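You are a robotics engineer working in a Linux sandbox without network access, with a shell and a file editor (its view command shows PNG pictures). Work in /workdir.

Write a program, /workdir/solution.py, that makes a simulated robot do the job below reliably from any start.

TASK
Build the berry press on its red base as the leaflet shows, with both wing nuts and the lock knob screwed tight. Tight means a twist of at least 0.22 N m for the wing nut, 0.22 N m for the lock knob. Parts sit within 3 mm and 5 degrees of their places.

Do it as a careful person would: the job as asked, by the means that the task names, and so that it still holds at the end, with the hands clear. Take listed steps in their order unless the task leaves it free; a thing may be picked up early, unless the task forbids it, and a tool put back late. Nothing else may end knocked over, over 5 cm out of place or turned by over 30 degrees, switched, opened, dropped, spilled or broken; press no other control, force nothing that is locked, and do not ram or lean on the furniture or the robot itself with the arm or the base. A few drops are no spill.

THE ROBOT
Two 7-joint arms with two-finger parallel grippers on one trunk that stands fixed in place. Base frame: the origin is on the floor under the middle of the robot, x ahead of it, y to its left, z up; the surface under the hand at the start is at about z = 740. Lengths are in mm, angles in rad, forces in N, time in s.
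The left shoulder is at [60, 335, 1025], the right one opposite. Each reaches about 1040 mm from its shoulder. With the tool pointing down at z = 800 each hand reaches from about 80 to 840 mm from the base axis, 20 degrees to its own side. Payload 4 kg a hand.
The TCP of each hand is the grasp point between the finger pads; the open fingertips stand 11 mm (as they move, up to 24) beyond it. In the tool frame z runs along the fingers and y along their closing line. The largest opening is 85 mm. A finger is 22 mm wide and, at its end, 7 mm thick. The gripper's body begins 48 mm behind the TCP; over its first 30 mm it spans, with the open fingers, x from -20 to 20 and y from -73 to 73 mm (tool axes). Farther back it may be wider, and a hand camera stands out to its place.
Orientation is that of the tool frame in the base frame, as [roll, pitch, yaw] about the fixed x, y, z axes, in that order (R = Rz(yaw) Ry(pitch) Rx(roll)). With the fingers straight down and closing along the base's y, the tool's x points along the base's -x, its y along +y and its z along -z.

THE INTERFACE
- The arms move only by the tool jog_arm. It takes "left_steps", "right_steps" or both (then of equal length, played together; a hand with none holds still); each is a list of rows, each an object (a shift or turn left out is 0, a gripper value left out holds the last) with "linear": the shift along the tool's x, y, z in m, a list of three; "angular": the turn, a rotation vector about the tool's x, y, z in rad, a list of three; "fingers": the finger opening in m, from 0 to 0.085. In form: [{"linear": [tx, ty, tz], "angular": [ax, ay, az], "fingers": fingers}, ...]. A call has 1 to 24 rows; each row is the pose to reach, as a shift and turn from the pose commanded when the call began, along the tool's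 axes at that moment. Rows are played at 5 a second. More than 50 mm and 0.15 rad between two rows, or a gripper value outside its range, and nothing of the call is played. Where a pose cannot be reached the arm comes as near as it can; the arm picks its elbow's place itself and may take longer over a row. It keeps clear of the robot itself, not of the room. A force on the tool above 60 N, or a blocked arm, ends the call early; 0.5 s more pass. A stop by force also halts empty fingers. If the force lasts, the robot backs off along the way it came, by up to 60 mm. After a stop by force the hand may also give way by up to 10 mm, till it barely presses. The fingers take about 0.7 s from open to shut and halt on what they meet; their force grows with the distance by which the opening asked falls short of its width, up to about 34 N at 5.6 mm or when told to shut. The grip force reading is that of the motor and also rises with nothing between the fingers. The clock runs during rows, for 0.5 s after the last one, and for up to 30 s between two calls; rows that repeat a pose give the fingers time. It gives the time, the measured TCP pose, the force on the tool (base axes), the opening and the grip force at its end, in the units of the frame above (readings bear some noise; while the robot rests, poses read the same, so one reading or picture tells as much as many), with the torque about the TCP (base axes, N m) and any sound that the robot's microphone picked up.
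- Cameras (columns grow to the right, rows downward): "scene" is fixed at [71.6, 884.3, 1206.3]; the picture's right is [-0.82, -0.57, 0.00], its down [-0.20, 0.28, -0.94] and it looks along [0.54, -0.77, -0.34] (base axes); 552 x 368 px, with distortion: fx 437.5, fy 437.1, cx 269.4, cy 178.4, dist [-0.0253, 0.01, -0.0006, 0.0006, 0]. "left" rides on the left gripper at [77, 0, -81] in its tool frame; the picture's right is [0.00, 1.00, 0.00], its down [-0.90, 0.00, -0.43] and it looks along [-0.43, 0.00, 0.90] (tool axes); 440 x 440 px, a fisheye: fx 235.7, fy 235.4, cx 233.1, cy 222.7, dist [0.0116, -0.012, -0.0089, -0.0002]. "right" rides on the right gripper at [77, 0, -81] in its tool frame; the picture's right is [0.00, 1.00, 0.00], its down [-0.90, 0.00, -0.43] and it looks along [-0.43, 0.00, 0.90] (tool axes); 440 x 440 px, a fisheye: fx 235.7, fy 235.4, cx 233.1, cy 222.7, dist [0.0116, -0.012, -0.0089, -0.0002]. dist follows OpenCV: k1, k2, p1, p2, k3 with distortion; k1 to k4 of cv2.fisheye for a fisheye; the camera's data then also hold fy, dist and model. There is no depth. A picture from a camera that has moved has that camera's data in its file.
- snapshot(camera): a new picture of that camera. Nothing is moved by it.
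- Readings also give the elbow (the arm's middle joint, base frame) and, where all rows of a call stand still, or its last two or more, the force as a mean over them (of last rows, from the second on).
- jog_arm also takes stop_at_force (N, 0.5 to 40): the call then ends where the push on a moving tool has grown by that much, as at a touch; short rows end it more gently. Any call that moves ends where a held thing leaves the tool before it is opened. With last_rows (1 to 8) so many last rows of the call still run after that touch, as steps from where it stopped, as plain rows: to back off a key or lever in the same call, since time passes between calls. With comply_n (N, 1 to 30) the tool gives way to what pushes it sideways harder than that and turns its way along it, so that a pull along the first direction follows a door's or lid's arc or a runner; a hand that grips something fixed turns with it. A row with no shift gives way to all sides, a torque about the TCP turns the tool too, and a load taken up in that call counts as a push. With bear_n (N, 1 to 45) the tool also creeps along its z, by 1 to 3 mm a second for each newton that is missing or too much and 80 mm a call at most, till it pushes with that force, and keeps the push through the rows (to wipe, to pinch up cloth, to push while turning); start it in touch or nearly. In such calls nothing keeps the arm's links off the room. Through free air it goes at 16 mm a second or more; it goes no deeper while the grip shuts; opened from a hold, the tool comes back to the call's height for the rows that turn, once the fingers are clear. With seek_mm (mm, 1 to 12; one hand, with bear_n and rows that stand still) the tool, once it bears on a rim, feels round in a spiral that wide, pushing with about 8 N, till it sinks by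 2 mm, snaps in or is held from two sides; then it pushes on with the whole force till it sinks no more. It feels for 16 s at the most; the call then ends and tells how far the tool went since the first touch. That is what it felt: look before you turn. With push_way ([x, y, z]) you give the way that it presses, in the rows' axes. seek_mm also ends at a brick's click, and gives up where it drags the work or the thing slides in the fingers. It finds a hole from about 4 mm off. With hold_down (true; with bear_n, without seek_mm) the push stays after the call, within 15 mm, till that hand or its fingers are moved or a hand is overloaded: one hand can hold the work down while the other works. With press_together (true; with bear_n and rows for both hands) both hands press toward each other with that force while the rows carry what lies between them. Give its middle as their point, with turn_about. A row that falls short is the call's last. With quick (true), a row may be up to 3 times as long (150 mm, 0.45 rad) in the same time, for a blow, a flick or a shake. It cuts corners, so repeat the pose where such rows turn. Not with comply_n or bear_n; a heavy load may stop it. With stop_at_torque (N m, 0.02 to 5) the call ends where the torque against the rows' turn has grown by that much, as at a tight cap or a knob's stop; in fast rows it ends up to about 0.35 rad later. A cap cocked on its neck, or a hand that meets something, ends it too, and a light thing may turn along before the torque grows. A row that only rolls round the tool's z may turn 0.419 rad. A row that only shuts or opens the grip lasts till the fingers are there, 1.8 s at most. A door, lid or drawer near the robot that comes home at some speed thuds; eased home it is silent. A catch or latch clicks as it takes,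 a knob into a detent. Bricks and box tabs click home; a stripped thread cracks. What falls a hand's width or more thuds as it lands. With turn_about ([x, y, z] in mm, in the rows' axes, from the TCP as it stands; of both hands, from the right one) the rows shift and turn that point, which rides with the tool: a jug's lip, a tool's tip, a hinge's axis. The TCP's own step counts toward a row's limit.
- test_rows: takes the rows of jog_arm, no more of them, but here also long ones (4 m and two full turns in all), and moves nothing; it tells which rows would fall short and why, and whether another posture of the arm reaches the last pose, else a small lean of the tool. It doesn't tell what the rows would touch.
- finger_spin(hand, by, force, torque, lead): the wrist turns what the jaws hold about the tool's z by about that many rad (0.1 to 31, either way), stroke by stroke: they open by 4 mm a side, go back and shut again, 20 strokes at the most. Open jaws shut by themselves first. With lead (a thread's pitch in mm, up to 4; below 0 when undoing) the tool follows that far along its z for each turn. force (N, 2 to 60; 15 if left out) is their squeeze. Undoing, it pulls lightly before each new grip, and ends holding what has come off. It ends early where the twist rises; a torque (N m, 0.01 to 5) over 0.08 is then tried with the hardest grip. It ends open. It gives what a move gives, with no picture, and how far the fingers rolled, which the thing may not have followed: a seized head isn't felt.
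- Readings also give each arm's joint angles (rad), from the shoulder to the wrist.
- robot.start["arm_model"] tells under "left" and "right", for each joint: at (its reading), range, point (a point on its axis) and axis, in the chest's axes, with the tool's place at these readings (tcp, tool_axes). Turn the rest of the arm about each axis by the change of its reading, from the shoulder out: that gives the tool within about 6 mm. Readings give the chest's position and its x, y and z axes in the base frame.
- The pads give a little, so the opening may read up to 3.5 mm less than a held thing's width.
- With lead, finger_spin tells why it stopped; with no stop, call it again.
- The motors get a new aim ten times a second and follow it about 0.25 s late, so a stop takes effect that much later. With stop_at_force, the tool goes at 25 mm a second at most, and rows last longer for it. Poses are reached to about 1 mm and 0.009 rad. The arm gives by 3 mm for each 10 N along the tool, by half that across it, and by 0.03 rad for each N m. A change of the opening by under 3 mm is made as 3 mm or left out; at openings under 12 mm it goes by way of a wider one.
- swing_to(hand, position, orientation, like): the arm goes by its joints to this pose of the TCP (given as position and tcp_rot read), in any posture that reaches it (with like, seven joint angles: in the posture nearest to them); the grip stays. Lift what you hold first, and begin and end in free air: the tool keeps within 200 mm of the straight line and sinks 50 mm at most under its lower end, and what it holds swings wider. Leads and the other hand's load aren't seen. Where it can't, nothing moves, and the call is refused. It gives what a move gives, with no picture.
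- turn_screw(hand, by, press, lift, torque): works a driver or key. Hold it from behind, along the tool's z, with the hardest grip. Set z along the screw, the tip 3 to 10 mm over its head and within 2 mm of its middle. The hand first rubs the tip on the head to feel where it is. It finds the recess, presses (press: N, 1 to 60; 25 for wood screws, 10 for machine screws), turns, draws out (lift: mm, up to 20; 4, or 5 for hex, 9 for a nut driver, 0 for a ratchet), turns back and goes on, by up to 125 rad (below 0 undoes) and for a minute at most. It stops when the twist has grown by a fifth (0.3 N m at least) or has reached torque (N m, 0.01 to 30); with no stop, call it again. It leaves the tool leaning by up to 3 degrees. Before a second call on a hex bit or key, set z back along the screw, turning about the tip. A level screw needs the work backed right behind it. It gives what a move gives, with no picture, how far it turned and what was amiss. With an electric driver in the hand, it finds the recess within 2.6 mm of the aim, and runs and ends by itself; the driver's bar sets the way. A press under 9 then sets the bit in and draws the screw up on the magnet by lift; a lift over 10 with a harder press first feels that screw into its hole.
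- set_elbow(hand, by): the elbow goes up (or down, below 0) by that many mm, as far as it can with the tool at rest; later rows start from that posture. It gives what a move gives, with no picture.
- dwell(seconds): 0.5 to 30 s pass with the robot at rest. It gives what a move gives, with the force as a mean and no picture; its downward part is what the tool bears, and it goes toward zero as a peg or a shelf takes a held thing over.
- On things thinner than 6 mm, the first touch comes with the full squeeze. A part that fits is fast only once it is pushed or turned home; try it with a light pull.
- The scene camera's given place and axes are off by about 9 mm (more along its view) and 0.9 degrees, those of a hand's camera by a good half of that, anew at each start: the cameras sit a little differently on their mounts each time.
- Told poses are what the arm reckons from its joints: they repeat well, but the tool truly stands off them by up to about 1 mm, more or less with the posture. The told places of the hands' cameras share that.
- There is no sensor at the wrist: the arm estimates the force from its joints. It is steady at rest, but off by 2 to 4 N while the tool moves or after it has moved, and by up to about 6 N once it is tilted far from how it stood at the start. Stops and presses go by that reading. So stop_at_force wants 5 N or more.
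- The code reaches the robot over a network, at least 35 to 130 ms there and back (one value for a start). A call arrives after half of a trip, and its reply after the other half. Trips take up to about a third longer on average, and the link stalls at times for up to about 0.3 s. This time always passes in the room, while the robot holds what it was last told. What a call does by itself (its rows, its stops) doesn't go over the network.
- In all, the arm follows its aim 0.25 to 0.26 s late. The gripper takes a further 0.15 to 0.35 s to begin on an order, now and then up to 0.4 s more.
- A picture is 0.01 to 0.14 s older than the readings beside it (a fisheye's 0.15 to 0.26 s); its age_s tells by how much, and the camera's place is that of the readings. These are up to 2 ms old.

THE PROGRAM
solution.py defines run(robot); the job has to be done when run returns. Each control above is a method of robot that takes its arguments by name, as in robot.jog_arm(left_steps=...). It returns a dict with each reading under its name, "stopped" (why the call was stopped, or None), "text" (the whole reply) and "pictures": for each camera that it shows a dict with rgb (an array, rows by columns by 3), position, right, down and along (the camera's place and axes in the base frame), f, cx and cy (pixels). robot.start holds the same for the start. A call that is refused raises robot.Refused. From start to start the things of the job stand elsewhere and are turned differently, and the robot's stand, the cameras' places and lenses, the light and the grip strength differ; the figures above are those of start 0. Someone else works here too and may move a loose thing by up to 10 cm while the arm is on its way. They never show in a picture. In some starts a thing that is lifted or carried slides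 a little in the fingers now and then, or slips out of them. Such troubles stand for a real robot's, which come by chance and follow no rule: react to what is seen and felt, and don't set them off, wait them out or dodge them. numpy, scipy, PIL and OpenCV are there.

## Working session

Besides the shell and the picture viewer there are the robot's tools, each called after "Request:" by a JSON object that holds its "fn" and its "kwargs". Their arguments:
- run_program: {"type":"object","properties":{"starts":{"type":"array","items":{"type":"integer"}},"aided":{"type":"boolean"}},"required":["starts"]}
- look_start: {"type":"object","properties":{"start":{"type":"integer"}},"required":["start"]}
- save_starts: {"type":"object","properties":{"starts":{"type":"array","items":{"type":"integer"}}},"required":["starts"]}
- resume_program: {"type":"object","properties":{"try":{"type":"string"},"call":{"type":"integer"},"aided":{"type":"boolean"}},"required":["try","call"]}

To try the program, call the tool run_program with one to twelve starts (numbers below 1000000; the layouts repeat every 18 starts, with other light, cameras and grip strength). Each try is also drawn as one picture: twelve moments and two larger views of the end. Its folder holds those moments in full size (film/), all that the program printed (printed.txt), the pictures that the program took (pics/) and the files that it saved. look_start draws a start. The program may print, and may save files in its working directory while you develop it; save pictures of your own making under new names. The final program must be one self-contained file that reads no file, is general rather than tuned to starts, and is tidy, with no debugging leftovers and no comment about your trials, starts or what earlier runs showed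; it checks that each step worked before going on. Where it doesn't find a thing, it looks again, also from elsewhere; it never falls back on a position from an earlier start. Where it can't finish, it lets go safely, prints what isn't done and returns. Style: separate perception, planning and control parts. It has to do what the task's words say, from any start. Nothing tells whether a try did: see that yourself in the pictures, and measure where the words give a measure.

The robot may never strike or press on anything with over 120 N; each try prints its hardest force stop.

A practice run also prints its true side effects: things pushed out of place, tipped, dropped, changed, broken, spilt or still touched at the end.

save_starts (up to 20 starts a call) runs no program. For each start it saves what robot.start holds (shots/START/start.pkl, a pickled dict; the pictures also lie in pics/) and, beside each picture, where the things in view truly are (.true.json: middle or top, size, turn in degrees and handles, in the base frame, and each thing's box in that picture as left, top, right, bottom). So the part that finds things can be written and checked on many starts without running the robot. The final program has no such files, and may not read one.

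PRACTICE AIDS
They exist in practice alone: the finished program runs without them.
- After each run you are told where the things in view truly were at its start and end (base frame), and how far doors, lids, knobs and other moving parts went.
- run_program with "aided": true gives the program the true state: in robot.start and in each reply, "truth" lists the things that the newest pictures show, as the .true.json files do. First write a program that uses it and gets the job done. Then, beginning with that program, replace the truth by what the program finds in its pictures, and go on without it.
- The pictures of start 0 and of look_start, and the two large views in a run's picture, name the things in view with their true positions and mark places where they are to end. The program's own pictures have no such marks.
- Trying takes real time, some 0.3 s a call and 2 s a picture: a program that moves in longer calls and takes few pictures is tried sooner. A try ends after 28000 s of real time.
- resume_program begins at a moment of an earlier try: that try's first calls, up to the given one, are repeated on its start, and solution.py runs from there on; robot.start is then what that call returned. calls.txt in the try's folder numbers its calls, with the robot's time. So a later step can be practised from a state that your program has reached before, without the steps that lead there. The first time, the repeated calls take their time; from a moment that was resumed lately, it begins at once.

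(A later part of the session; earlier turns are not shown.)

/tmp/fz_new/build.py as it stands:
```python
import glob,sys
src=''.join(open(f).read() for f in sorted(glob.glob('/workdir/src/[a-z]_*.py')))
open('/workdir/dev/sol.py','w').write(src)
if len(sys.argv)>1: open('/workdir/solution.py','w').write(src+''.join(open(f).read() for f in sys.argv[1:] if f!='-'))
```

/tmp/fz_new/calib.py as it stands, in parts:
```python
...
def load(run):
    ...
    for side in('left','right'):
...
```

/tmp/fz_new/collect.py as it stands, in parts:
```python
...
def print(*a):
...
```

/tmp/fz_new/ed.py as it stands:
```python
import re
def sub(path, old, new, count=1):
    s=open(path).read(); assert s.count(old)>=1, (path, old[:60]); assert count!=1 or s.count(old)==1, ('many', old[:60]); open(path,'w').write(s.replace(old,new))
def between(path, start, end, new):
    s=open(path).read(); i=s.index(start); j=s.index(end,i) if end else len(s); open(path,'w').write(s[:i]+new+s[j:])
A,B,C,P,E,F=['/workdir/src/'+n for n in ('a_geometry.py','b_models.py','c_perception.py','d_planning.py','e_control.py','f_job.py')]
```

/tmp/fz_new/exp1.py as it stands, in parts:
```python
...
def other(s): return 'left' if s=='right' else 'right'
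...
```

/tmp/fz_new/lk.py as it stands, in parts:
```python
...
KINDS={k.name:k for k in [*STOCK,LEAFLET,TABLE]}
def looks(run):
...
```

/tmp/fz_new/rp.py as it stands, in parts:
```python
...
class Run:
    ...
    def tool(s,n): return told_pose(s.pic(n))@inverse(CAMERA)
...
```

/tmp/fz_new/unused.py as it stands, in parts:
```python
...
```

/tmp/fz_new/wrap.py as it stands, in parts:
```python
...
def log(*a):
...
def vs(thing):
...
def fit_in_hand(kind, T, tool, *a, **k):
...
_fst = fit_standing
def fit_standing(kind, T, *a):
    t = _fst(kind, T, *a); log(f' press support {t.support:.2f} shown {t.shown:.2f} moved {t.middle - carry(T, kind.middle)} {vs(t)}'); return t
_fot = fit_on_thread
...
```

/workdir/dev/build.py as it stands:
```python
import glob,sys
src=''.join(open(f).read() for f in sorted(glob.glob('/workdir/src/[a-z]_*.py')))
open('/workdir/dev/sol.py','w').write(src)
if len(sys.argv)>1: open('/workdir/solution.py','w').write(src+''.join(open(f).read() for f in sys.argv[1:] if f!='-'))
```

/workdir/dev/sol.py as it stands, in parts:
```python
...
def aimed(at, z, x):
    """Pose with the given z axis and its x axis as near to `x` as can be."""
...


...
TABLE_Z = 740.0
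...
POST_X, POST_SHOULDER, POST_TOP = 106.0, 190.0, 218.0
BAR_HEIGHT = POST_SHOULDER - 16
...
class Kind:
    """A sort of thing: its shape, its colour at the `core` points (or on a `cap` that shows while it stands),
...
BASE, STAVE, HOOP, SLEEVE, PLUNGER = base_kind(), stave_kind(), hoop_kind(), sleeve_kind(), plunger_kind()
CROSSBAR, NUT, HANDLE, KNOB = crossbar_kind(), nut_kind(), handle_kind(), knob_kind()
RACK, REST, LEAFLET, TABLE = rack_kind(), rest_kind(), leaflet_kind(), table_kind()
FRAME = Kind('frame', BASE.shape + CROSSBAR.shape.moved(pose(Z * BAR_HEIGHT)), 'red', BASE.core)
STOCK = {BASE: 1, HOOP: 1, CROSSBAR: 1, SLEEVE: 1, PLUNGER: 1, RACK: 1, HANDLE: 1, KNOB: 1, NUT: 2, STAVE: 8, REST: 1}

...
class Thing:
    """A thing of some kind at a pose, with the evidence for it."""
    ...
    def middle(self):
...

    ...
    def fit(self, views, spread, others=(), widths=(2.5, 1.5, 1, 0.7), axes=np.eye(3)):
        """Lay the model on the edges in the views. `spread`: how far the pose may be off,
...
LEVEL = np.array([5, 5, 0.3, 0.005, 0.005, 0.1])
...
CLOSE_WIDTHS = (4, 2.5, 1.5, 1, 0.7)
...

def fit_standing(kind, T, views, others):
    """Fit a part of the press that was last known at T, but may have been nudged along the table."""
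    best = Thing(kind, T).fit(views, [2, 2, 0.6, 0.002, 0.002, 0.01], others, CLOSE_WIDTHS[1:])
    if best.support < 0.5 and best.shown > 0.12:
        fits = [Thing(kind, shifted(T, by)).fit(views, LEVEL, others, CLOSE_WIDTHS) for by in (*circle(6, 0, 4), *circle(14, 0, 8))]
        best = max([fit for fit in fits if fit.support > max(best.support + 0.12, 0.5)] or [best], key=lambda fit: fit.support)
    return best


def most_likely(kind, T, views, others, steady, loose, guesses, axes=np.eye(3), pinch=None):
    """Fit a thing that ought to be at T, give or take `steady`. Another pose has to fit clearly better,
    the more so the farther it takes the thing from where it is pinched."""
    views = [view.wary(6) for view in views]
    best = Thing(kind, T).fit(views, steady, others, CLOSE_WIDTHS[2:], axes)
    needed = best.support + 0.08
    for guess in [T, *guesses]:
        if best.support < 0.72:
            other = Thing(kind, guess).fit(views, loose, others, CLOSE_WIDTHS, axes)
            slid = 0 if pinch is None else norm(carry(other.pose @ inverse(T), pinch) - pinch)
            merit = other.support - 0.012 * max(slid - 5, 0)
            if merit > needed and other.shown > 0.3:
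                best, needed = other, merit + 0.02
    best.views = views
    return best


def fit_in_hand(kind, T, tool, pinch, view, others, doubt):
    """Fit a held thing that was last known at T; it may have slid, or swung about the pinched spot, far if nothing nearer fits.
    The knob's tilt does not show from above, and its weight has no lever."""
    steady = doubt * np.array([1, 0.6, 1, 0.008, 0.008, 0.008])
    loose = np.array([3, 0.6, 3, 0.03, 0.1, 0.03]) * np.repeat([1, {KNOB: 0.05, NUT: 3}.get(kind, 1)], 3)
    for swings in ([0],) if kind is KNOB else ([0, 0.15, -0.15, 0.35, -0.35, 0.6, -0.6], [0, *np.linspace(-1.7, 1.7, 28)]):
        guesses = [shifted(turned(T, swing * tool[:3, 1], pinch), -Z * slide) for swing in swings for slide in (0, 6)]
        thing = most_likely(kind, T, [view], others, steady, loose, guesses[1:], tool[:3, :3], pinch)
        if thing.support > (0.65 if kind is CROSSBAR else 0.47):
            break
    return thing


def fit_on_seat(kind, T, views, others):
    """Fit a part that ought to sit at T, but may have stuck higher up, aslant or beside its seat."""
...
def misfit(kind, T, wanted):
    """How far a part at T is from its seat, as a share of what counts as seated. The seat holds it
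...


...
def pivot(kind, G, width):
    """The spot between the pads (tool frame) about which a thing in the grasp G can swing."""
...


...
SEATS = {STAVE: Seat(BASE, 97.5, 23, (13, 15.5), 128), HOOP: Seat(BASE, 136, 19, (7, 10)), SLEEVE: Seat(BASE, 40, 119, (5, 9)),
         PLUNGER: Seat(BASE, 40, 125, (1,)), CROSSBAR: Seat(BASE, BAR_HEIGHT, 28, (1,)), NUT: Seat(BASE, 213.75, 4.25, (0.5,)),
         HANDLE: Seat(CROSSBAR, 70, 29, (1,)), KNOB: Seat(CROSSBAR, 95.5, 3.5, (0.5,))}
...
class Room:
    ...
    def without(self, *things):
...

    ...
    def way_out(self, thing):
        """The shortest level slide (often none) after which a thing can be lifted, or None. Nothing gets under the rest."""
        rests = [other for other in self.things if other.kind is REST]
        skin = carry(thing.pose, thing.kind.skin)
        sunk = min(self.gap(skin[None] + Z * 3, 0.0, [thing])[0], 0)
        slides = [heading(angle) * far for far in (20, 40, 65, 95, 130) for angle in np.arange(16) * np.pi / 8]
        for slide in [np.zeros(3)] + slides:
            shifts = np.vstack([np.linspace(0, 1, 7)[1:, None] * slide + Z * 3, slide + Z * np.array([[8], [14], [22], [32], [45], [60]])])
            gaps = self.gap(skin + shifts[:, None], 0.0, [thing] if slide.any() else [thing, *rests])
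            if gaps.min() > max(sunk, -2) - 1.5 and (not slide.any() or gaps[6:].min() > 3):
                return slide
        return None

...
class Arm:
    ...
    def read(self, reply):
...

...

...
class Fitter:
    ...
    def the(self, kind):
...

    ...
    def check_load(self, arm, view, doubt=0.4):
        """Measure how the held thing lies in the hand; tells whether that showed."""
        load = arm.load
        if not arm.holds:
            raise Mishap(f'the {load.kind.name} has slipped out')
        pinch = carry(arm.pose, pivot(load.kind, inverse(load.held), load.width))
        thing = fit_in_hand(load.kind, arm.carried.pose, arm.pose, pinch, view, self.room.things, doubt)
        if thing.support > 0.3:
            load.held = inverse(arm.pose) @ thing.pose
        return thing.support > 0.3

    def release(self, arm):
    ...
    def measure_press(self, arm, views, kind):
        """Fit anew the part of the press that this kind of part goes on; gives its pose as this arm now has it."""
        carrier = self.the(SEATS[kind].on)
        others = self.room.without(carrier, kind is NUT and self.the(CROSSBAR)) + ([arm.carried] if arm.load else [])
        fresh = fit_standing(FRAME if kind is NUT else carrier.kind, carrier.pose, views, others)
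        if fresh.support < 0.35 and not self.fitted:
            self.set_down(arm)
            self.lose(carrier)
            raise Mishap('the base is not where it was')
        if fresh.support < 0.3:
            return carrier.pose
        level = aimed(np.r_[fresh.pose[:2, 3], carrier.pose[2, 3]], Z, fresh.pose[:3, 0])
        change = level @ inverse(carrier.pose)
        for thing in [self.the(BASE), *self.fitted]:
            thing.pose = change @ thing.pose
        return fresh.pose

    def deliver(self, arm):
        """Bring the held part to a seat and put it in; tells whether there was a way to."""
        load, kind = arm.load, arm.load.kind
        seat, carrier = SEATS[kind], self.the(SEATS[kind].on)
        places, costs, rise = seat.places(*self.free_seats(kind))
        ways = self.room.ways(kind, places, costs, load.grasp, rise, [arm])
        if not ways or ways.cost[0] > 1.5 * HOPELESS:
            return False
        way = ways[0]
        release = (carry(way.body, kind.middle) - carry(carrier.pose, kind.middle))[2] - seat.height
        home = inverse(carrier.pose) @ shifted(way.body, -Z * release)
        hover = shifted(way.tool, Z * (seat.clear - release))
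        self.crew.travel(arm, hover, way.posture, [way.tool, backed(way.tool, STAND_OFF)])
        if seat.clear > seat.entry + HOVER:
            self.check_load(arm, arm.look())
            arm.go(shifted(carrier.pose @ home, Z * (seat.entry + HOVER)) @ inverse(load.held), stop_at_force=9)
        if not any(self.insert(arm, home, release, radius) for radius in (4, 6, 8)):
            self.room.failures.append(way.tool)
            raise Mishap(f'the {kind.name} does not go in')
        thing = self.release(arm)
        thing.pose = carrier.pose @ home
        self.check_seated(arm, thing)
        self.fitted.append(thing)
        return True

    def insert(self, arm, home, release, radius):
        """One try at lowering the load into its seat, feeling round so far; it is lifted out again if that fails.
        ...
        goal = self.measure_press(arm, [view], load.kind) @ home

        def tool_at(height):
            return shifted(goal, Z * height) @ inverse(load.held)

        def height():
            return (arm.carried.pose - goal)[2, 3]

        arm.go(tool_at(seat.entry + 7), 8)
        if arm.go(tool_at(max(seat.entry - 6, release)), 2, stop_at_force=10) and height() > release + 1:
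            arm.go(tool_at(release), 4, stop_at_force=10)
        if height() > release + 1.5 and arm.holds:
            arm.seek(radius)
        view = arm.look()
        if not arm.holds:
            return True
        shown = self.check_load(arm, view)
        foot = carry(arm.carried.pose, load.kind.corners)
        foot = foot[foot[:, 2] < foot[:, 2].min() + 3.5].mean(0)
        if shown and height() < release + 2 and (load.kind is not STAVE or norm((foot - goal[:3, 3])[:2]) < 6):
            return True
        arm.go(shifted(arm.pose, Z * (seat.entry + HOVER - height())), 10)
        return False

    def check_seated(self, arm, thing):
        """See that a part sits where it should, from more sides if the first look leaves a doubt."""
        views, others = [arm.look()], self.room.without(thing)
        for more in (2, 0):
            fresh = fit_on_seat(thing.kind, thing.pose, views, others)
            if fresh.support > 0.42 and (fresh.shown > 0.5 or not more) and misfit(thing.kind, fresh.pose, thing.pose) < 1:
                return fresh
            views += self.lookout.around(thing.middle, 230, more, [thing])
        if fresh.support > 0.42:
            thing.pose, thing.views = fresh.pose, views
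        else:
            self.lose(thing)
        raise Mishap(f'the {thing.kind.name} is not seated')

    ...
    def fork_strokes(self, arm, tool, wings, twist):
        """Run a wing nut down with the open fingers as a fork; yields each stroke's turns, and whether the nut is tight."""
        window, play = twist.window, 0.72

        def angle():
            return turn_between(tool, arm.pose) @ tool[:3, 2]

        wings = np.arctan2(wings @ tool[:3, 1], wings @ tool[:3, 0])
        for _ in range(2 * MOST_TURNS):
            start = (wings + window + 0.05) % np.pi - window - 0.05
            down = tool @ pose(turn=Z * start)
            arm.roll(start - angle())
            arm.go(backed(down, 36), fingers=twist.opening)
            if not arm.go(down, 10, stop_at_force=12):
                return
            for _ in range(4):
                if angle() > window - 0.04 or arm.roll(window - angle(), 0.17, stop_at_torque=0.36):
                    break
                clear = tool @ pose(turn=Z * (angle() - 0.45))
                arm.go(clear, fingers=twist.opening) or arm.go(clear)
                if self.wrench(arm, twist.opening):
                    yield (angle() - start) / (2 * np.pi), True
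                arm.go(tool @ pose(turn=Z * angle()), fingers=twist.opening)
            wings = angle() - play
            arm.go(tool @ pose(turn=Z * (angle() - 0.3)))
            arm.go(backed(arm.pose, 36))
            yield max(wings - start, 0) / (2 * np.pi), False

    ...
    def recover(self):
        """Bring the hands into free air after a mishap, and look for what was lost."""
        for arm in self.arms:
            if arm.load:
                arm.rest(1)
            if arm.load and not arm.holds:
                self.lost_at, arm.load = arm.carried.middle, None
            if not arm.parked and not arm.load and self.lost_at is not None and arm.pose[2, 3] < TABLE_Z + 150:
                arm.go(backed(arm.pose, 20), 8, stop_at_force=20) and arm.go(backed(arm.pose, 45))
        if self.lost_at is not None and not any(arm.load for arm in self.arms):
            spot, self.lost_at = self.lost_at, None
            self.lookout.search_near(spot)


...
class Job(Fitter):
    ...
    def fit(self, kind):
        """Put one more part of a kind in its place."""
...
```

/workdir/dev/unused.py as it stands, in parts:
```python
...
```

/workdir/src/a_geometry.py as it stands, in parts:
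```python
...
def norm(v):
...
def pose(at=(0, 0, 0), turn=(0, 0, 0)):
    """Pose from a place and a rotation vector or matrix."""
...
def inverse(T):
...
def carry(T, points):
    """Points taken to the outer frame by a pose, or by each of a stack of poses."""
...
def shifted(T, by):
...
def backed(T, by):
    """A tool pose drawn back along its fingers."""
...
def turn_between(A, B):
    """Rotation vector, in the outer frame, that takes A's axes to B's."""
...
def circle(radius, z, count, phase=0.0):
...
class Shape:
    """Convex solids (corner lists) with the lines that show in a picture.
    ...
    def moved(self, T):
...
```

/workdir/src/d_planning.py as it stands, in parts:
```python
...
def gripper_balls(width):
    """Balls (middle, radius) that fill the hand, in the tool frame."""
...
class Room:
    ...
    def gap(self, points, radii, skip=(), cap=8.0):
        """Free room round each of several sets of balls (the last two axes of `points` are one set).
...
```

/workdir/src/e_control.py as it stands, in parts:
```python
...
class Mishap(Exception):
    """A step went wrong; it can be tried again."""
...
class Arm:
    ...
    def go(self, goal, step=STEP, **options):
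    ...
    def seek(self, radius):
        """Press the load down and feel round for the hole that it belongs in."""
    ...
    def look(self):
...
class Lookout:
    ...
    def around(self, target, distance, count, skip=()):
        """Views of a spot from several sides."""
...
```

```bash
cd /workdir; cat > /tmp/e1.py <<'E'
import sys; sys.path.insert(0,'dev')
from ed import *
sub(B,"FRAME = Kind('frame', BASE.shape + CROSSBAR.shape.moved(pose(Z * BAR_HEIGHT)), 'red', BASE.core)\n","")
between(C,"def fit_standing(","def most_likely(",'''def fit_standing(parts, views, others):
    """Fit joined parts of the press, which may have been nudged along the table, as one thing at the first one's pose.
    By the time that there is more than one, their place is well known."""
    T, leeway = parts[0].pose, 2 if len(parts) == 1 else 0.6
    kind = Kind('press', sum((part.kind.shape.moved(inverse(T) @ part.pose) for part in parts), Shape()), None, Z)
    best = Thing(kind, T).fit(views, [leeway, leeway, 0.6, 0.002, 0.002, leeway / 200], others, CLOSE_WIDTHS[1:])
    if best.support < 0.5 and best.shown > 0.12:
        fits = [Thing(kind, shifted(T, by)).fit(views, LEVEL, others, CLOSE_WIDTHS) for by in (*circle(6, 0, 4), *circle(14, 0, 8))]
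        best = max([fit for fit in fits if fit.support > max(best.support + 0.12, 0.5)] or [best], key=lambda fit: fit.support)
    return best


''')
sub(C,"    needed = best.support + 0.08\n","    needed = max(best.support + 0.08, 0.42)\n")
sub(C,"        if thing.support > (0.65 if kind is CROSSBAR else 0.47):\n","        if thing.support > (0.65 if kind is CROSSBAR else 0.47) or thing.shown < 0.15:\n")
sub(P,'''        rests = [other for other in self.things if other.kind is REST]
        skin = carry(thing.pose, thing.kind.skin)
''','''        if thing.middle[2] > TABLE_Z + POST_SHOULDER:
            return np.zeros(3)
        rests = [other for other in self.things if other.kind is REST]
        skin = carry(thing.pose, thing.kind.skin)
''')
sub(F,'''        """Measure how the held thing lies in the hand; tells whether that showed."""''','''        """Measure how the held thing lies in the hand; tells whether the picture agrees with that."""''')
sub(F,"        return thing.support > 0.3\n","        return thing.support > 0.3 or thing.shown < 0.15\n")
sub(F,'''        carrier = self.the(SEATS[kind].on)
        others = self.room.without(carrier, kind is NUT and self.the(CROSSBAR)) + ([arm.carried] if arm.load else [])
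        fresh = fit_standing(FRAME if kind is NUT else carrier.kind, carrier.pose, views, others)
        if fresh.support < 0.35 and not self.fitted:
''','''        carrier = self.the(SEATS[kind].on)
        joined = {NUT: [CROSSBAR], HANDLE: [NUT], KNOB: [NUT, HANDLE]}.get(kind, [])
        parts = [carrier] + [thing for thing in self.fitted if thing.kind in joined]
        fresh = fit_standing(parts, views, self.room.without(*parts) + ([arm.carried] if arm.load else []))
        if fresh.support < 0.35 and arm.load and not self.fitted:
''')
sub(F,'''        thing.pose = carrier.pose @ home
        self.check_seated(arm, thing)
''','''        self.check_seated(arm, thing, home)
''')
sub(F,'''        arm.go(tool_at(seat.entry + 7), 8)
''','''        if norm(turn_between(arm.pose, tool_at(0))) > 0.4:
            raise Mishap(f'the {load.kind.name} has swung in the hand')
        arm.go(tool_at(seat.entry + 7), 8, stop_at_force=20)
''')
sub(F,'''        if height() > release + 1.5 and arm.holds:
            arm.seek(radius)
''','''        for _ in range(2):  # the handle sinks twice: over the stud, then over the square
            stuck_at = height()
            if stuck_at > release + 1.5 and arm.holds:
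                arm.seek(radius)
            if height() > stuck_at - 4:
                break
''')
sub(F,"        shown = self.check_load(arm, view)\n","        agreed = self.check_load(arm, view)\n")
sub(F,"        if shown and height()","        if agreed and height()")
between(F,"    def check_seated(","        if fresh.support > 0.42:\n            thing.pose, thing.views",'''    def check_seated(self, arm, thing, home):
        """See that a part sits at its place on the press, from more sides if the first look leaves a doubt."""
        carrier, views, others = self.the(SEATS[thing.kind].on), [arm.look()], self.room.without(thing)
        for last in (False, True):
            thing.pose = seat = carrier.pose @ home
            if last:
                views += self.lookout.around(thing.middle, 230, 2, [thing])
                seat = self.measure_press(arm, views, thing.kind) @ home
            fresh = fit_on_seat(thing.kind, seat, views, others)
            if fresh.support > 0.42 and (fresh.shown > 0.5 or last) and misfit(thing.kind, fresh.pose, seat) < 1:
                thing.pose = carrier.pose @ home
                return
''')
sub(F,'''        window, play = twist.window, 0.72
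''','''        window, play, misses = twist.window, 0.72, 0
''')
sub(F,'''                    yield (angle() - start) / (2 * np.pi), True
''','''                    yield (angle() - start) / (2 * np.pi), True
                misses += 1
                if misses == 3:
                    return
''')
sub(F,'''            if not arm.parked and not arm.load and self.lost_at is not None and arm.pose[2, 3] < TABLE_Z + 150:
                arm.go(backed(arm.pose, 20), 8, stop_at_force=20) and arm.go(backed(arm.pose, 45))
''','''            if not arm.parked and not arm.load and self.lost_at is not None:
                if arm.pose[2, 3] < TABLE_Z + 150 or arm.width > 5 and norm(arm.pose[:3, 3] - self.lost_at) < 80:
                    arm.go(backed(arm.pose, 20), 8, stop_at_force=20) and arm.go(backed(arm.pose, 45))
''')
E
python3 /tmp/e1.py; grep -n "class Shape" -A22 src/a_geometry.py; sed -n '/^class Lookout/,$p' src/e_control.py
```

```text
109:class Shape:
110-    """Convex solids (corner lists) with the lines that show in a picture.
111-
112-    marks: rows of point, tangent.  rounds: rows of point, axis, radius, for the outline of a
113-    rod.  balls: rows of middle, radius.
114-    """
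115-
116-    def __init__(self, solids=(), marks=(), rounds=(), balls=()):
117-        self.solids = [np.asarray(s, float) for s in solids]
118-        self.marks = np.reshape(marks, (-1, 6))
119-        self.rounds = np.reshape(rounds, (-1, 7))
120-        self.balls = np.reshape(balls, (-1, 4))
121-        self._planes = None
122-
123-    def __add__(self, other):
124-        return Shape(self.solids + other.solids, np.vstack([self.marks, other.marks]),
125-                     np.vstack([self.rounds, other.rounds]), np.vstack([self.balls, other.balls]))
126-
127-    def moved(self, T):
128-        R, m, r, b = T[:3, :3], self.marks, self.rounds, self.balls
129-        return Shape([carry(T, s) for s in self.solids],
130-                     np.hstack([carry(T, m[:, :3]), m[:, 3:] @ R.T]),
131-                     np.hstack([carry(T, r[:, :3]), r[:, 3:6] @ R.T, r[:, 6:]]),
class Lookout:
    """Takes the hands' cameras where they are needed and keeps the room's things up to date."""

    STATIONS = [(-190, 450), (60, 450), (60, 225), (-190, 225), (-190, 0), (60, 0),
                (60, -225), (-190, -225), (-190, -430), (60, -430)]

    def __init__(self, crew):
        self.crew, self.room, self.arms = crew, crew.room, crew.arms
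        self.fixed, self.doubted, self.rounds = [], [], 0

    @property
    def missing(self):
        present = [thing.kind for thing in self.room.things] + [arm.load.kind for arm in self.arms if arm.load]
        return {kind: count - present.count(kind) for kind, count in STOCK.items() if count > present.count(kind)}

    def visit(self, way):
        """Go to a vantage and take a picture there; nothing if that fails."""
        if way is None:
            return []
        try:
            self.crew.travel(way.arm, way.tool, way.posture, fingers=85)
        except Mishap:
            return []
        return [(way.arm, way.arm.picture(), way.arm.pose)]

    def tour(self, stations):
        """Pictures from over the stations; each arm takes those that are nearer to it."""
        eyes = carry(self.room.table.pose, stations)
        nearest = np.argmin([norm(eyes - arm.chain.shoulder) for arm in self.arms], axis=0)
        shots = []
        for k, arm in enumerate(self.arms):
            for eye in eyes[nearest == k]:
                shots += self.visit(self.room.overhead([arm], eye))
        return shots

    def views_of(self, shots):
        views = [arm.view_of(picture, tool, 85) for arm, picture, tool in shots]
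        for view in views:
            view.balance(self.room.table.pose)
        return views

    def first_survey(self):
        """Find the cameras' places on the hands, the table, and all that is on it."""
        room = self.room
        room.floor = TABLE_Z + 235
        shots = self.tour([(*station, 365) for station in self.STATIONS])
        for arm in self.arms[::-1]:
            middle = np.clip(carry(inverse(room.table.pose), arm.chain.shoulder + 450 * X)[:2], [-200, -300], [-100, 300])
            for shift in lattice([-50, 50], [0, -110, 110], [380]):
                if sum(shot[0] is arm for shot in shots) < 7:
                    shots += self.visit(room.overhead([arm], carry(room.table.pose, np.r_[middle, 0] + shift)))
            arm.mount = calibrate_mount([picture for owner, picture, _ in shots if owner is arm])
        room.floor = TABLE_Z
        room.table.fit(self.views_of(shots), [20, 20, 0.01, 1e-4, 1e-4, 0.05], widths=(8, 6, 4, 3, 2, 1))
        views = self.views_of(shots)
        for arm in self.arms:
            arm.gain = np.median([view.gain for view, shot in zip(views, shots) if shot[0] is arm], axis=0)
        room.things = [find_leaflet(views, room.table)]
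        self.search_table(views)
        self.search_hiders(set(self.missing) - {REST})
        for bar in [thing for thing in room.things if thing.kind is CROSSBAR and REST in self.missing]:
            room.things += find_rest(bar, views, room.table, room.things)

    def search_table(self, views):
        self.search(views, self.room.table.pose @ pose([-70, 0, 0]), TABLE_HALF + [-45, 25], 3.0)

    def search(self, views, window, half, cell):
        """Check the loose things in a window against new views, then look there for what is missing."""
        room = self.room
        for thing in room.without(*self.fixed):
            if thing.kind in PARTS and (abs(carry(inverse(window), thing.middle)[:2]) < half).all():
                fresh = best_fit(thing.kind, thing.pose, views, room.without(thing))
                room.things = room.without(thing) + [fresh] * int(fresh.score > least_score(fresh))
        phantoms = [thing for thing in self.doubted if sum(norm(thing.middle - other.middle) < 12 for other in self.doubted) > 2]
        room.things += find_things(views, window, half, cell, self.missing, room.table, room.things + phantoms)
        for thing in room.without(*self.fixed):
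            settle(thing, room.without(thing))

    def around(self, target, distance, count, skip=()):
        """Views of a spot from several sides."""
        shots, eyes = [], []
        for _ in range(count):
            way = self.room.viewpoint(self.arms, target, distance, eyes, skip)
            eyes += [way.eye] if way else []
            shots += self.visit(way)
        return self.views_of(shots)

    def search_near(self, spot):
        spot = np.r_[spot[:2], TABLE_Z]
        views = self.around(spot, 320, 3)
        if views:
            self.search(views, pose(spot), np.array([150, 150]), 2.0)

    def search_everywhere(self, kind):
        """Look for a missing thing: all over the table, then closely round the things that may hide it."""
        self.rounds += 1
        self.doubted = self.doubted if self.rounds % 2 else []
        shift = 45 * heading(2.4 * self.rounds) + 380 * Z
        self.search_table(self.views_of(self.tour([shift + [x, y, 0] for x, y in self.STATIONS])))
        self.search_hiders({kind})

    def search_hiders(self, kinds):
        for kind in (BASE, RACK, HOOP, CROSSBAR, SLEEVE, PLUNGER):
            for hider in [thing for thing in self.room.without(*self.fixed) if thing.kind is kind and kinds & set(self.missing)]:
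                self.search_near(hider.middle)
```

```bash
cd /workdir; python3 - <<'E'
import sys; sys.path.insert(0,'dev')
from ed import *
sub('/workdir/dev/wrap.py',"""def fit_standing(kind, T, *a):
    t = _fst(kind, T, *a); log(f' press support {t.support:.2f} shown {t.shown:.2f} moved {t.middle - carry(T, kind.middle)} {vs(t)}'); return t""",
"""def fit_standing(parts, *a):
    t = _fst(parts, *a); log(f' press support {t.support:.2f} shown {t.shown:.2f} moved {(t.pose - parts[0].pose)[:3, 3]} at {t.pose[:2, 3]}'); return t""")
E
cd dev; python3 build.py; cat > r18.py <<'E'
from lk import *
import re
cv2.setNumThreads(1)
runs=sorted(glob.glob('/workdir/runs/024_*')+glob.glob('/workdir/runs/023_*'))[int(sys.argv[1])::2]
n=0
for d in runs:
  run=d.split('/')[-1]
  old={}
  for l in open(d+'/log.txt'):
    m=re.match(r'\[(\d+) .*in hand support ([\d.]+) shown ([\d.]+) moved \[([^]]*)\] turn \[([^]]*)\]',l)
    if m: old[int(m[1])]=(float(m[2]),float(m[3]),np.array(m[4].split(),float),np.array(m[5].split(),float))
  for L in [L for L in looks(run) if L['call'] in old and L['load']]:
    o=old[L['call']]
    if o[0]>0.5 and norm(o[2])<3 and norm(o[3])<3: continue
    kind=KINDS[L['load'][0]]; tool=L['tool']; T=tool@L['load'][1]; pinch=carry(tool,pivot(kind,inverse(L['load'][1]),L['load'][2]))
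    t=fit_in_hand(kind,T,tool,pinch,L['view'],L['things'],1.2); n+=1
    mv=(t.middle-carry(T,kind.middle))@tool[:3,:3]; tu=np.degrees(turn_between(T,t.pose))@tool[:3,:3]
    if norm(mv-o[2])>2 or norm(tu-o[3])>2 or t.support<0.45 or norm(mv)>8: print(run[-4:],L['call'],kind.name,'old',o[0],o[2],o[3],'new',round(t.support,2),round(t.shown,2),mv,tu)
print(n)
E
python3 r18.py 0 > /tmp/a & python3 r18.py 1 >/tmp/b; wait; cat /tmp/a /tmp/b | sed -E 's/ +/ /g'
```

```text
3020 61 crossbar old 0.66 [-18.3 0.3 28.8] [ 0.3 -74. -0.4] new 0.66 0.93 [-18.29 0.35 28.8 ] [ 0.34 -74.04 -0.35]
3052 61 crossbar old 0.67 [25.6 0.4 23.9] [ 0.2 73.6 0.1] new 0.67 0.77 [25.55 0.41 23.92] [ 0.17 73.57 0.07]
3074 61 crossbar old 0.67 [-16.7 0.4 29.1] [ 0.4 -69.8 -0.2] new 0.67 0.93 [-16.7 0.41 29.12] [ 0.36 -69.77 -0.18]
4017 262 stave old 0.77 [0.3 0.7 4.3] [-0.7 -0.6 -0.1] new 0.7 0.92 [-0.19 0.77 -0.04] [-0.52 1.14 0.04]
4026 213 stave old 0.33 [ -4.3 0. -64.5] [ 0.4 92. 0.2] new 0.0 0.0 [0. 0. 0.] [ 0. -0. -0.]
4026 217 stave old 0.0 [0. 0. 0.] [-0. 0. 0.] new 0.0 0.0 [0. 0. 0.] [-0. 0. 0.]
4026 223 stave old 0.0 [0. 0. 0.] [-0. 0. 0.] new 0.0 0.0 [0. 0. 0.] [-0. 0. 0.]
4026 227 stave old 0.0 [0. 0. 0.] [-0. 0. 0.] new 0.0 0.0 [0. 0. 0.] [-0. 0. 0.]
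4026 233 stave old 0.0 [0. 0. 0.] [0. 0. 0.] new 0.0 0.0 [0. 0. 0.] [0. 0. 0.]
4026 241 stave old 0.73 [14.5 0.2 43.5] [ -0.2 -62.7 -0.2] new 0.73 0.92 [14.48 0.25 43.49] [ -0.25 -62.67 -0.18]
4028 551 crossbar old 0.69 [-24.2 0.4 30.9] [ -0.1 -85.3 0.1] new 0.69 0.94 [-24.18 0.42 30.86] [ -0.09 -85.28 0.12]
4030 114 stave old 0.68 [-0.7 -0.1 1.1] [-0.1 3.8 0.3] new 0.62 0.65 [-0.07 0.03 0.14] [-0.09 0.64 0.11]
4030 466 sleeve old 0.43 [-1.1 0.1 2.5] [-0.4 -0.1 0. ] new 0.43 0.75 [-1.13 0.09 2.52] [-0.4 -0.13 0. ]
4030 533 crossbar old 0.61 [-11.3 -0.7 7.3] [ 1.2 -22.8 -0.1] new 0.61 0.85 [-11.32 -0.69 7.27] [ 1.21 -22.79 -0.07]
4033 698 wing nut old 0.68 [-0.1 -0.5 0. ] [-1.1 -0.5 -5.3] new 0.63 0.98 [ 0.4 -0.55 -0.58] [ 0.62 -0.12 -2.58]
36
3034 65 crossbar old 0.66 [24.3 0.3 24.2] [ 0. 68.7 -0. ] new 0.66 0.77 [24.27 0.34 24.2 ] [ 0.04 68.65 -0.03]
3056 61 crossbar old 0.67 [-23.8 0.7 31. ] [ -0.1 -82. 0.2] new 0.67 0.91 [-23.79 0.72 30.98] [ -0.15 -82.03 0.24]
4024 65 crossbar old 0.66 [17.6 0.8 29.9] [-0. 72.6 -0.1] new 0.66 0.71 [17.56 0.76 29.87] [-0.03 72.57 -0.06]
4018 316 stave old 0.77 [0.5 0.2 3.8] [-0.2 -1.3 0.3] new 0.7 0.91 [-0.12 0.25 -1.17] [-0.12 0.51 0.17]
4024 551 crossbar old 0.67 [17. 0.4 29.3] [ 0.4 73.2 0.2] new 0.67 0.7 [17.03 0.36 29.31] [ 0.42 73.19 0.22]
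4027 65 stave old 0.43 [1. 0.2 3.4] [-0.3 1.2 -0.2] new 0.39 0.89 [0.52 0.49 2.41] [-0.46 -0.23 -0.52]
4029 240 stave old 0.74 [ 3.1 -0.1 -0.7] [-0.4 1.6 -0.1] new 0.69 0.41 [ 0.46 -0.09 -1.54] [-0.04 0.04 0.11]
4029 303 stave old 0.44 [-0.3 0.2 -0.2] [ 0.2 -0.3 -0.1] new 0.44 0.89 [-0.29 0.24 -0.24] [ 0.16 -0.26 -0.13]
4029 534 plunger old 0.45 [-1.4 -0.4 2.1] [0.9 0.3 0.2] new 0.45 0.84 [-1.41 -0.37 2.1 ] [0.95 0.34 0.21]
4031 69 stave old 0.72 [-0.6 0.2 1.3] [ 0.4 -3.8 0.5] new 0.68 0.83 [-1.48 0.14 1.07] [-0.19 -1.03 0.28]
4041 101 stave old 0.63 [ 2.2 -0.1 4.5] [-0.1 1.3 -0.2] new 0.67 0.64 [ 1.03 -0.09 2.46] [0. 0.43 0.03]
25
```

```bash
cd /workdir; dev/cl.sh 024_start4026 196 210 150; grep -n "def gripper_balls" -A22 src/d_planning.py; cd dev; cat > r19.py <<'E'
from lk import *
L=[L for L in looks('024_start4026') if L['call']==213][0]
eye=L['view'].eye; print(eye, L['tool'][:3,2])
b=gripper_balls(36)
for t in L['things']:
    g=t.gap(eye[None],0.,50)[0]
    if g<40: print(t.kind.name,t.middle,'eye gap',g,'balls',t.gap(carry(L['tool'],b[:,:3]),b[:,3],50).min())
E
python3 r19.py
```

```text
196 318.8 l 2 p[560.5 571.9 829.2] F[1.4 -2.3 -0.6] M[0.47, 0.08, -0.05] w36.1/29.6 q7 -2.142 
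197 319.8 dwell {seconds: 0.5} 
199 321.0 dwell {seconds: 0.5} 
200 326.1 l 17 p[730.2 103.3 1017.4] F[-1.5 1.3 1.2] M[-0.02, 0.12, 0.31] w36.1/29.9 q7 -1.703 
201 327.2 dwell {seconds: 0.5} 
203 328.3 dwell {seconds: 0.5} 
204 333.2 {force: 9} l 3 p[728.3 104 929.1] F[-1.5 0.9 0.2] M[-0.12, 0.0, -0.01] w36.1/30.2 q7 -1.398 
205 334.2 dwell {seconds: 0.5} 
207 335.3 dwell {seconds: 0.5} 
208 336.2 l 1 p[730.5 104.3 923.3] F[-1.3 1.4 1.2] M[-0.08, 0.03, 0.08] w36.1/29.9 q7 -1.374 
209 338.1 {force: 10} l 7 p[729.2 104.7 908.4] F[-0.8 1.3 2.4] M[-0.02, 0.14, 0.0] w36.1/30.3 q7 -1.312 
210 339.2 {force: 10} l 1 p[729.7 103.9 905.6] F[-2.1 2.5 0.8] M[-0.18, -0.08, 0.0] w36.1/29.9 q7 -1.312 
124:def gripper_balls(width):
125-    """Balls (middle, radius) that fill the hand, in the tool frame."""
126-    y, tip = width / 2, fingertip(width)
127-    groups = [(lattice([-11, -5.5, 0, 5.5, 11], [y, y + 7], [tip]), 0), (lattice([-11, 11], [y, y + 7], tip - np.arange(4, 25, 4)), 0),
128-              (lattice([-7.5, -2.5, 2.5, 7.5], [y + 3.5], tip - np.arange(3.5, 36, 6)), 3.5),
129-              (lattice([-3, 3], [y + 8.5], tip - np.arange(11, 42, 7)), 5)]
130-    for a, b, half in finger_links(width):
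131-        groups.append(([[x, *spot] for x in (7 - half, half - 7) for spot in np.linspace(a, b, 4)], 8))
132-    groups += [(np.array(points) * [1, -1, 1], radius) for points, radius in groups]
133-    groups += [(lattice([0], [-9, 9], [-63]), 15), (lattice([0], [-20, 20], [-80]), 24),
134-               (lattice([0], [0], np.arange(-112, -250, -26)), 44), (lattice([0], [0], [-275, -310]), 52),
135-               (lattice([-40], [0], [-95, -112]), 22), ([[82, 0, -97]], 24), ([[62, 0, -110], [45, 0, -120]], 15),
136-               (lattice([56], [-25, 0, 25], [-155]), 26)]
137-    return np.vstack([np.column_stack([points, np.full(len(points), radius)]) for points, radius in groups])
138-
139-
140-class Grasps:
141-    """Tool poses in a thing's frame, with the width that is held, the opening round it and a cost.
142-    `hung` are these poses once the thing is lifted; they differ where it swings in the fingers."""
143-
144-    def __init__(self, poses, widths, openings, costs, hung=None):
145-        self.poses, self.widths, self.openings, self.costs = map(np.array, (poses, widths, openings, costs))
146-        self.hung = self.poses if hung is None else np.array(hung)
[661.88 183.71 891.99] [ 0.54 -0.58 -0.61]
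stave [666.83 173.25 837.5 ] eye gap 5.0386728773111145 balls 4.2162792489222625
```

```bash
cd /workdir/dev; cat > r20.py <<'E'
from lk import *
cv2.setNumThreads(1)
TRUE={4026:(705,132),4027:(624,-29),4028:(638,-90),4029:(625,19),4030:(493,463),4031:(538,-10),4017:(624,-30),4018:(670,-106),4020:(662,-52),4024:(436,-506),4033:(629,13),4041:(676,77)}
E=[];S=[]
for s,tr in TRUE.items():
  run=f'024_start{s}'
  log=open(f'/workdir/runs/{run}/log.txt').read().splitlines()
  calls=[int(l.split()[0][1:]) for l in log if ' press support' in l]
  n0=[int(l.split()[0][1:]) for l in log if 'STATE wing nut' in l][-1]
  first=None
  for L in [L for L in looks(run) if L['call'] in calls and L['call']>n0][:4]:
    v=L['view']; th=L['things']; bar=[t for t in th if t.kind is CROSSBAR][0]
    if first is None: first=bar.pose
    ch=first@inverse(bar.pose)
    for t in th:
        if norm((t.middle-bar.middle)[:2])<120 and t is not bar: t.pose=ch@t.pose
    bar.pose=first
    on=[t for t in th if t.kind in (NUT,HANDLE) and t.middle[2]>900]
    held=[Thing(KINDS[L['load'][0]],L['tool']@L['load'][1])] if L['load'] else []
    parts=[bar,*on]; t0=time.process_time()
    b=fit_standing(parts,[v],[t for t in th if t not in parts]+held); S.append((b.support,b.shown,time.process_time()-t0))
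    E.append(np.array([first[:2,3]-tr,b.pose[:2,3]-tr])@first[:2,:2]); first=aimed(np.r_[b.pose[:2,3],first[2,3]],Z,b.pose[:3,0])
E=np.array(E); np.set_printoptions(precision=2)
print('rms',np.sqrt((E**2).mean(0)).T); print('max',abs(E).max(0).T); print(np.min(S,0),np.median(S,0),np.max(S,0))
E
python3 r20.py & python3 dry.py 4 2>&1 | tail -3 | cut -c1-200; wait; python3 unused.py; awk 'length>150' ../src/*.py | wc -l
```

```text
    table,L,F=pickle.load(open(f'/workdir/dev/cache_world{s}.pkl','rb')); K={k.name:k for k in sol.STOCK}; out=[sol.Thing(sol.LEAFLET,L)]
                          ~~~~^^^^^^^^^^^^^^^^^^^^^^^^^^^^^^^^^^^^^^^^^
FileNotFoundError: [Errno 2] No such file or directory: '/workdir/dev/cache_world4.pkl'
rms [[1.06 1.11]
 [0.67 0.65]]
max [[2.44 2.44]
 [1.49 1.49]]
[0.46 0.29 0.02] [0.62 0.82 0.06] [0.79 1.   1.04]
once: ['__add__', '__bool__', '__getitem__', '__len__']
0
```

```bash
cd /workdir/dev; python3 dry.py 3 2>&1 | tail -3 | cut -c1-200; cd ..; python3 dev/build.py -; cp solution.py /tmp/solution_v9.py; python3 dev/build.py dev/wrap.py
```

```text
    self.check_seated(arm, thing, home)
    ~~~~~~~~~~~~~~~~~^^^^^^^^^^^^^^^^^^
TypeError: <lambda>() takes 3 positional arguments but 4 were given
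```

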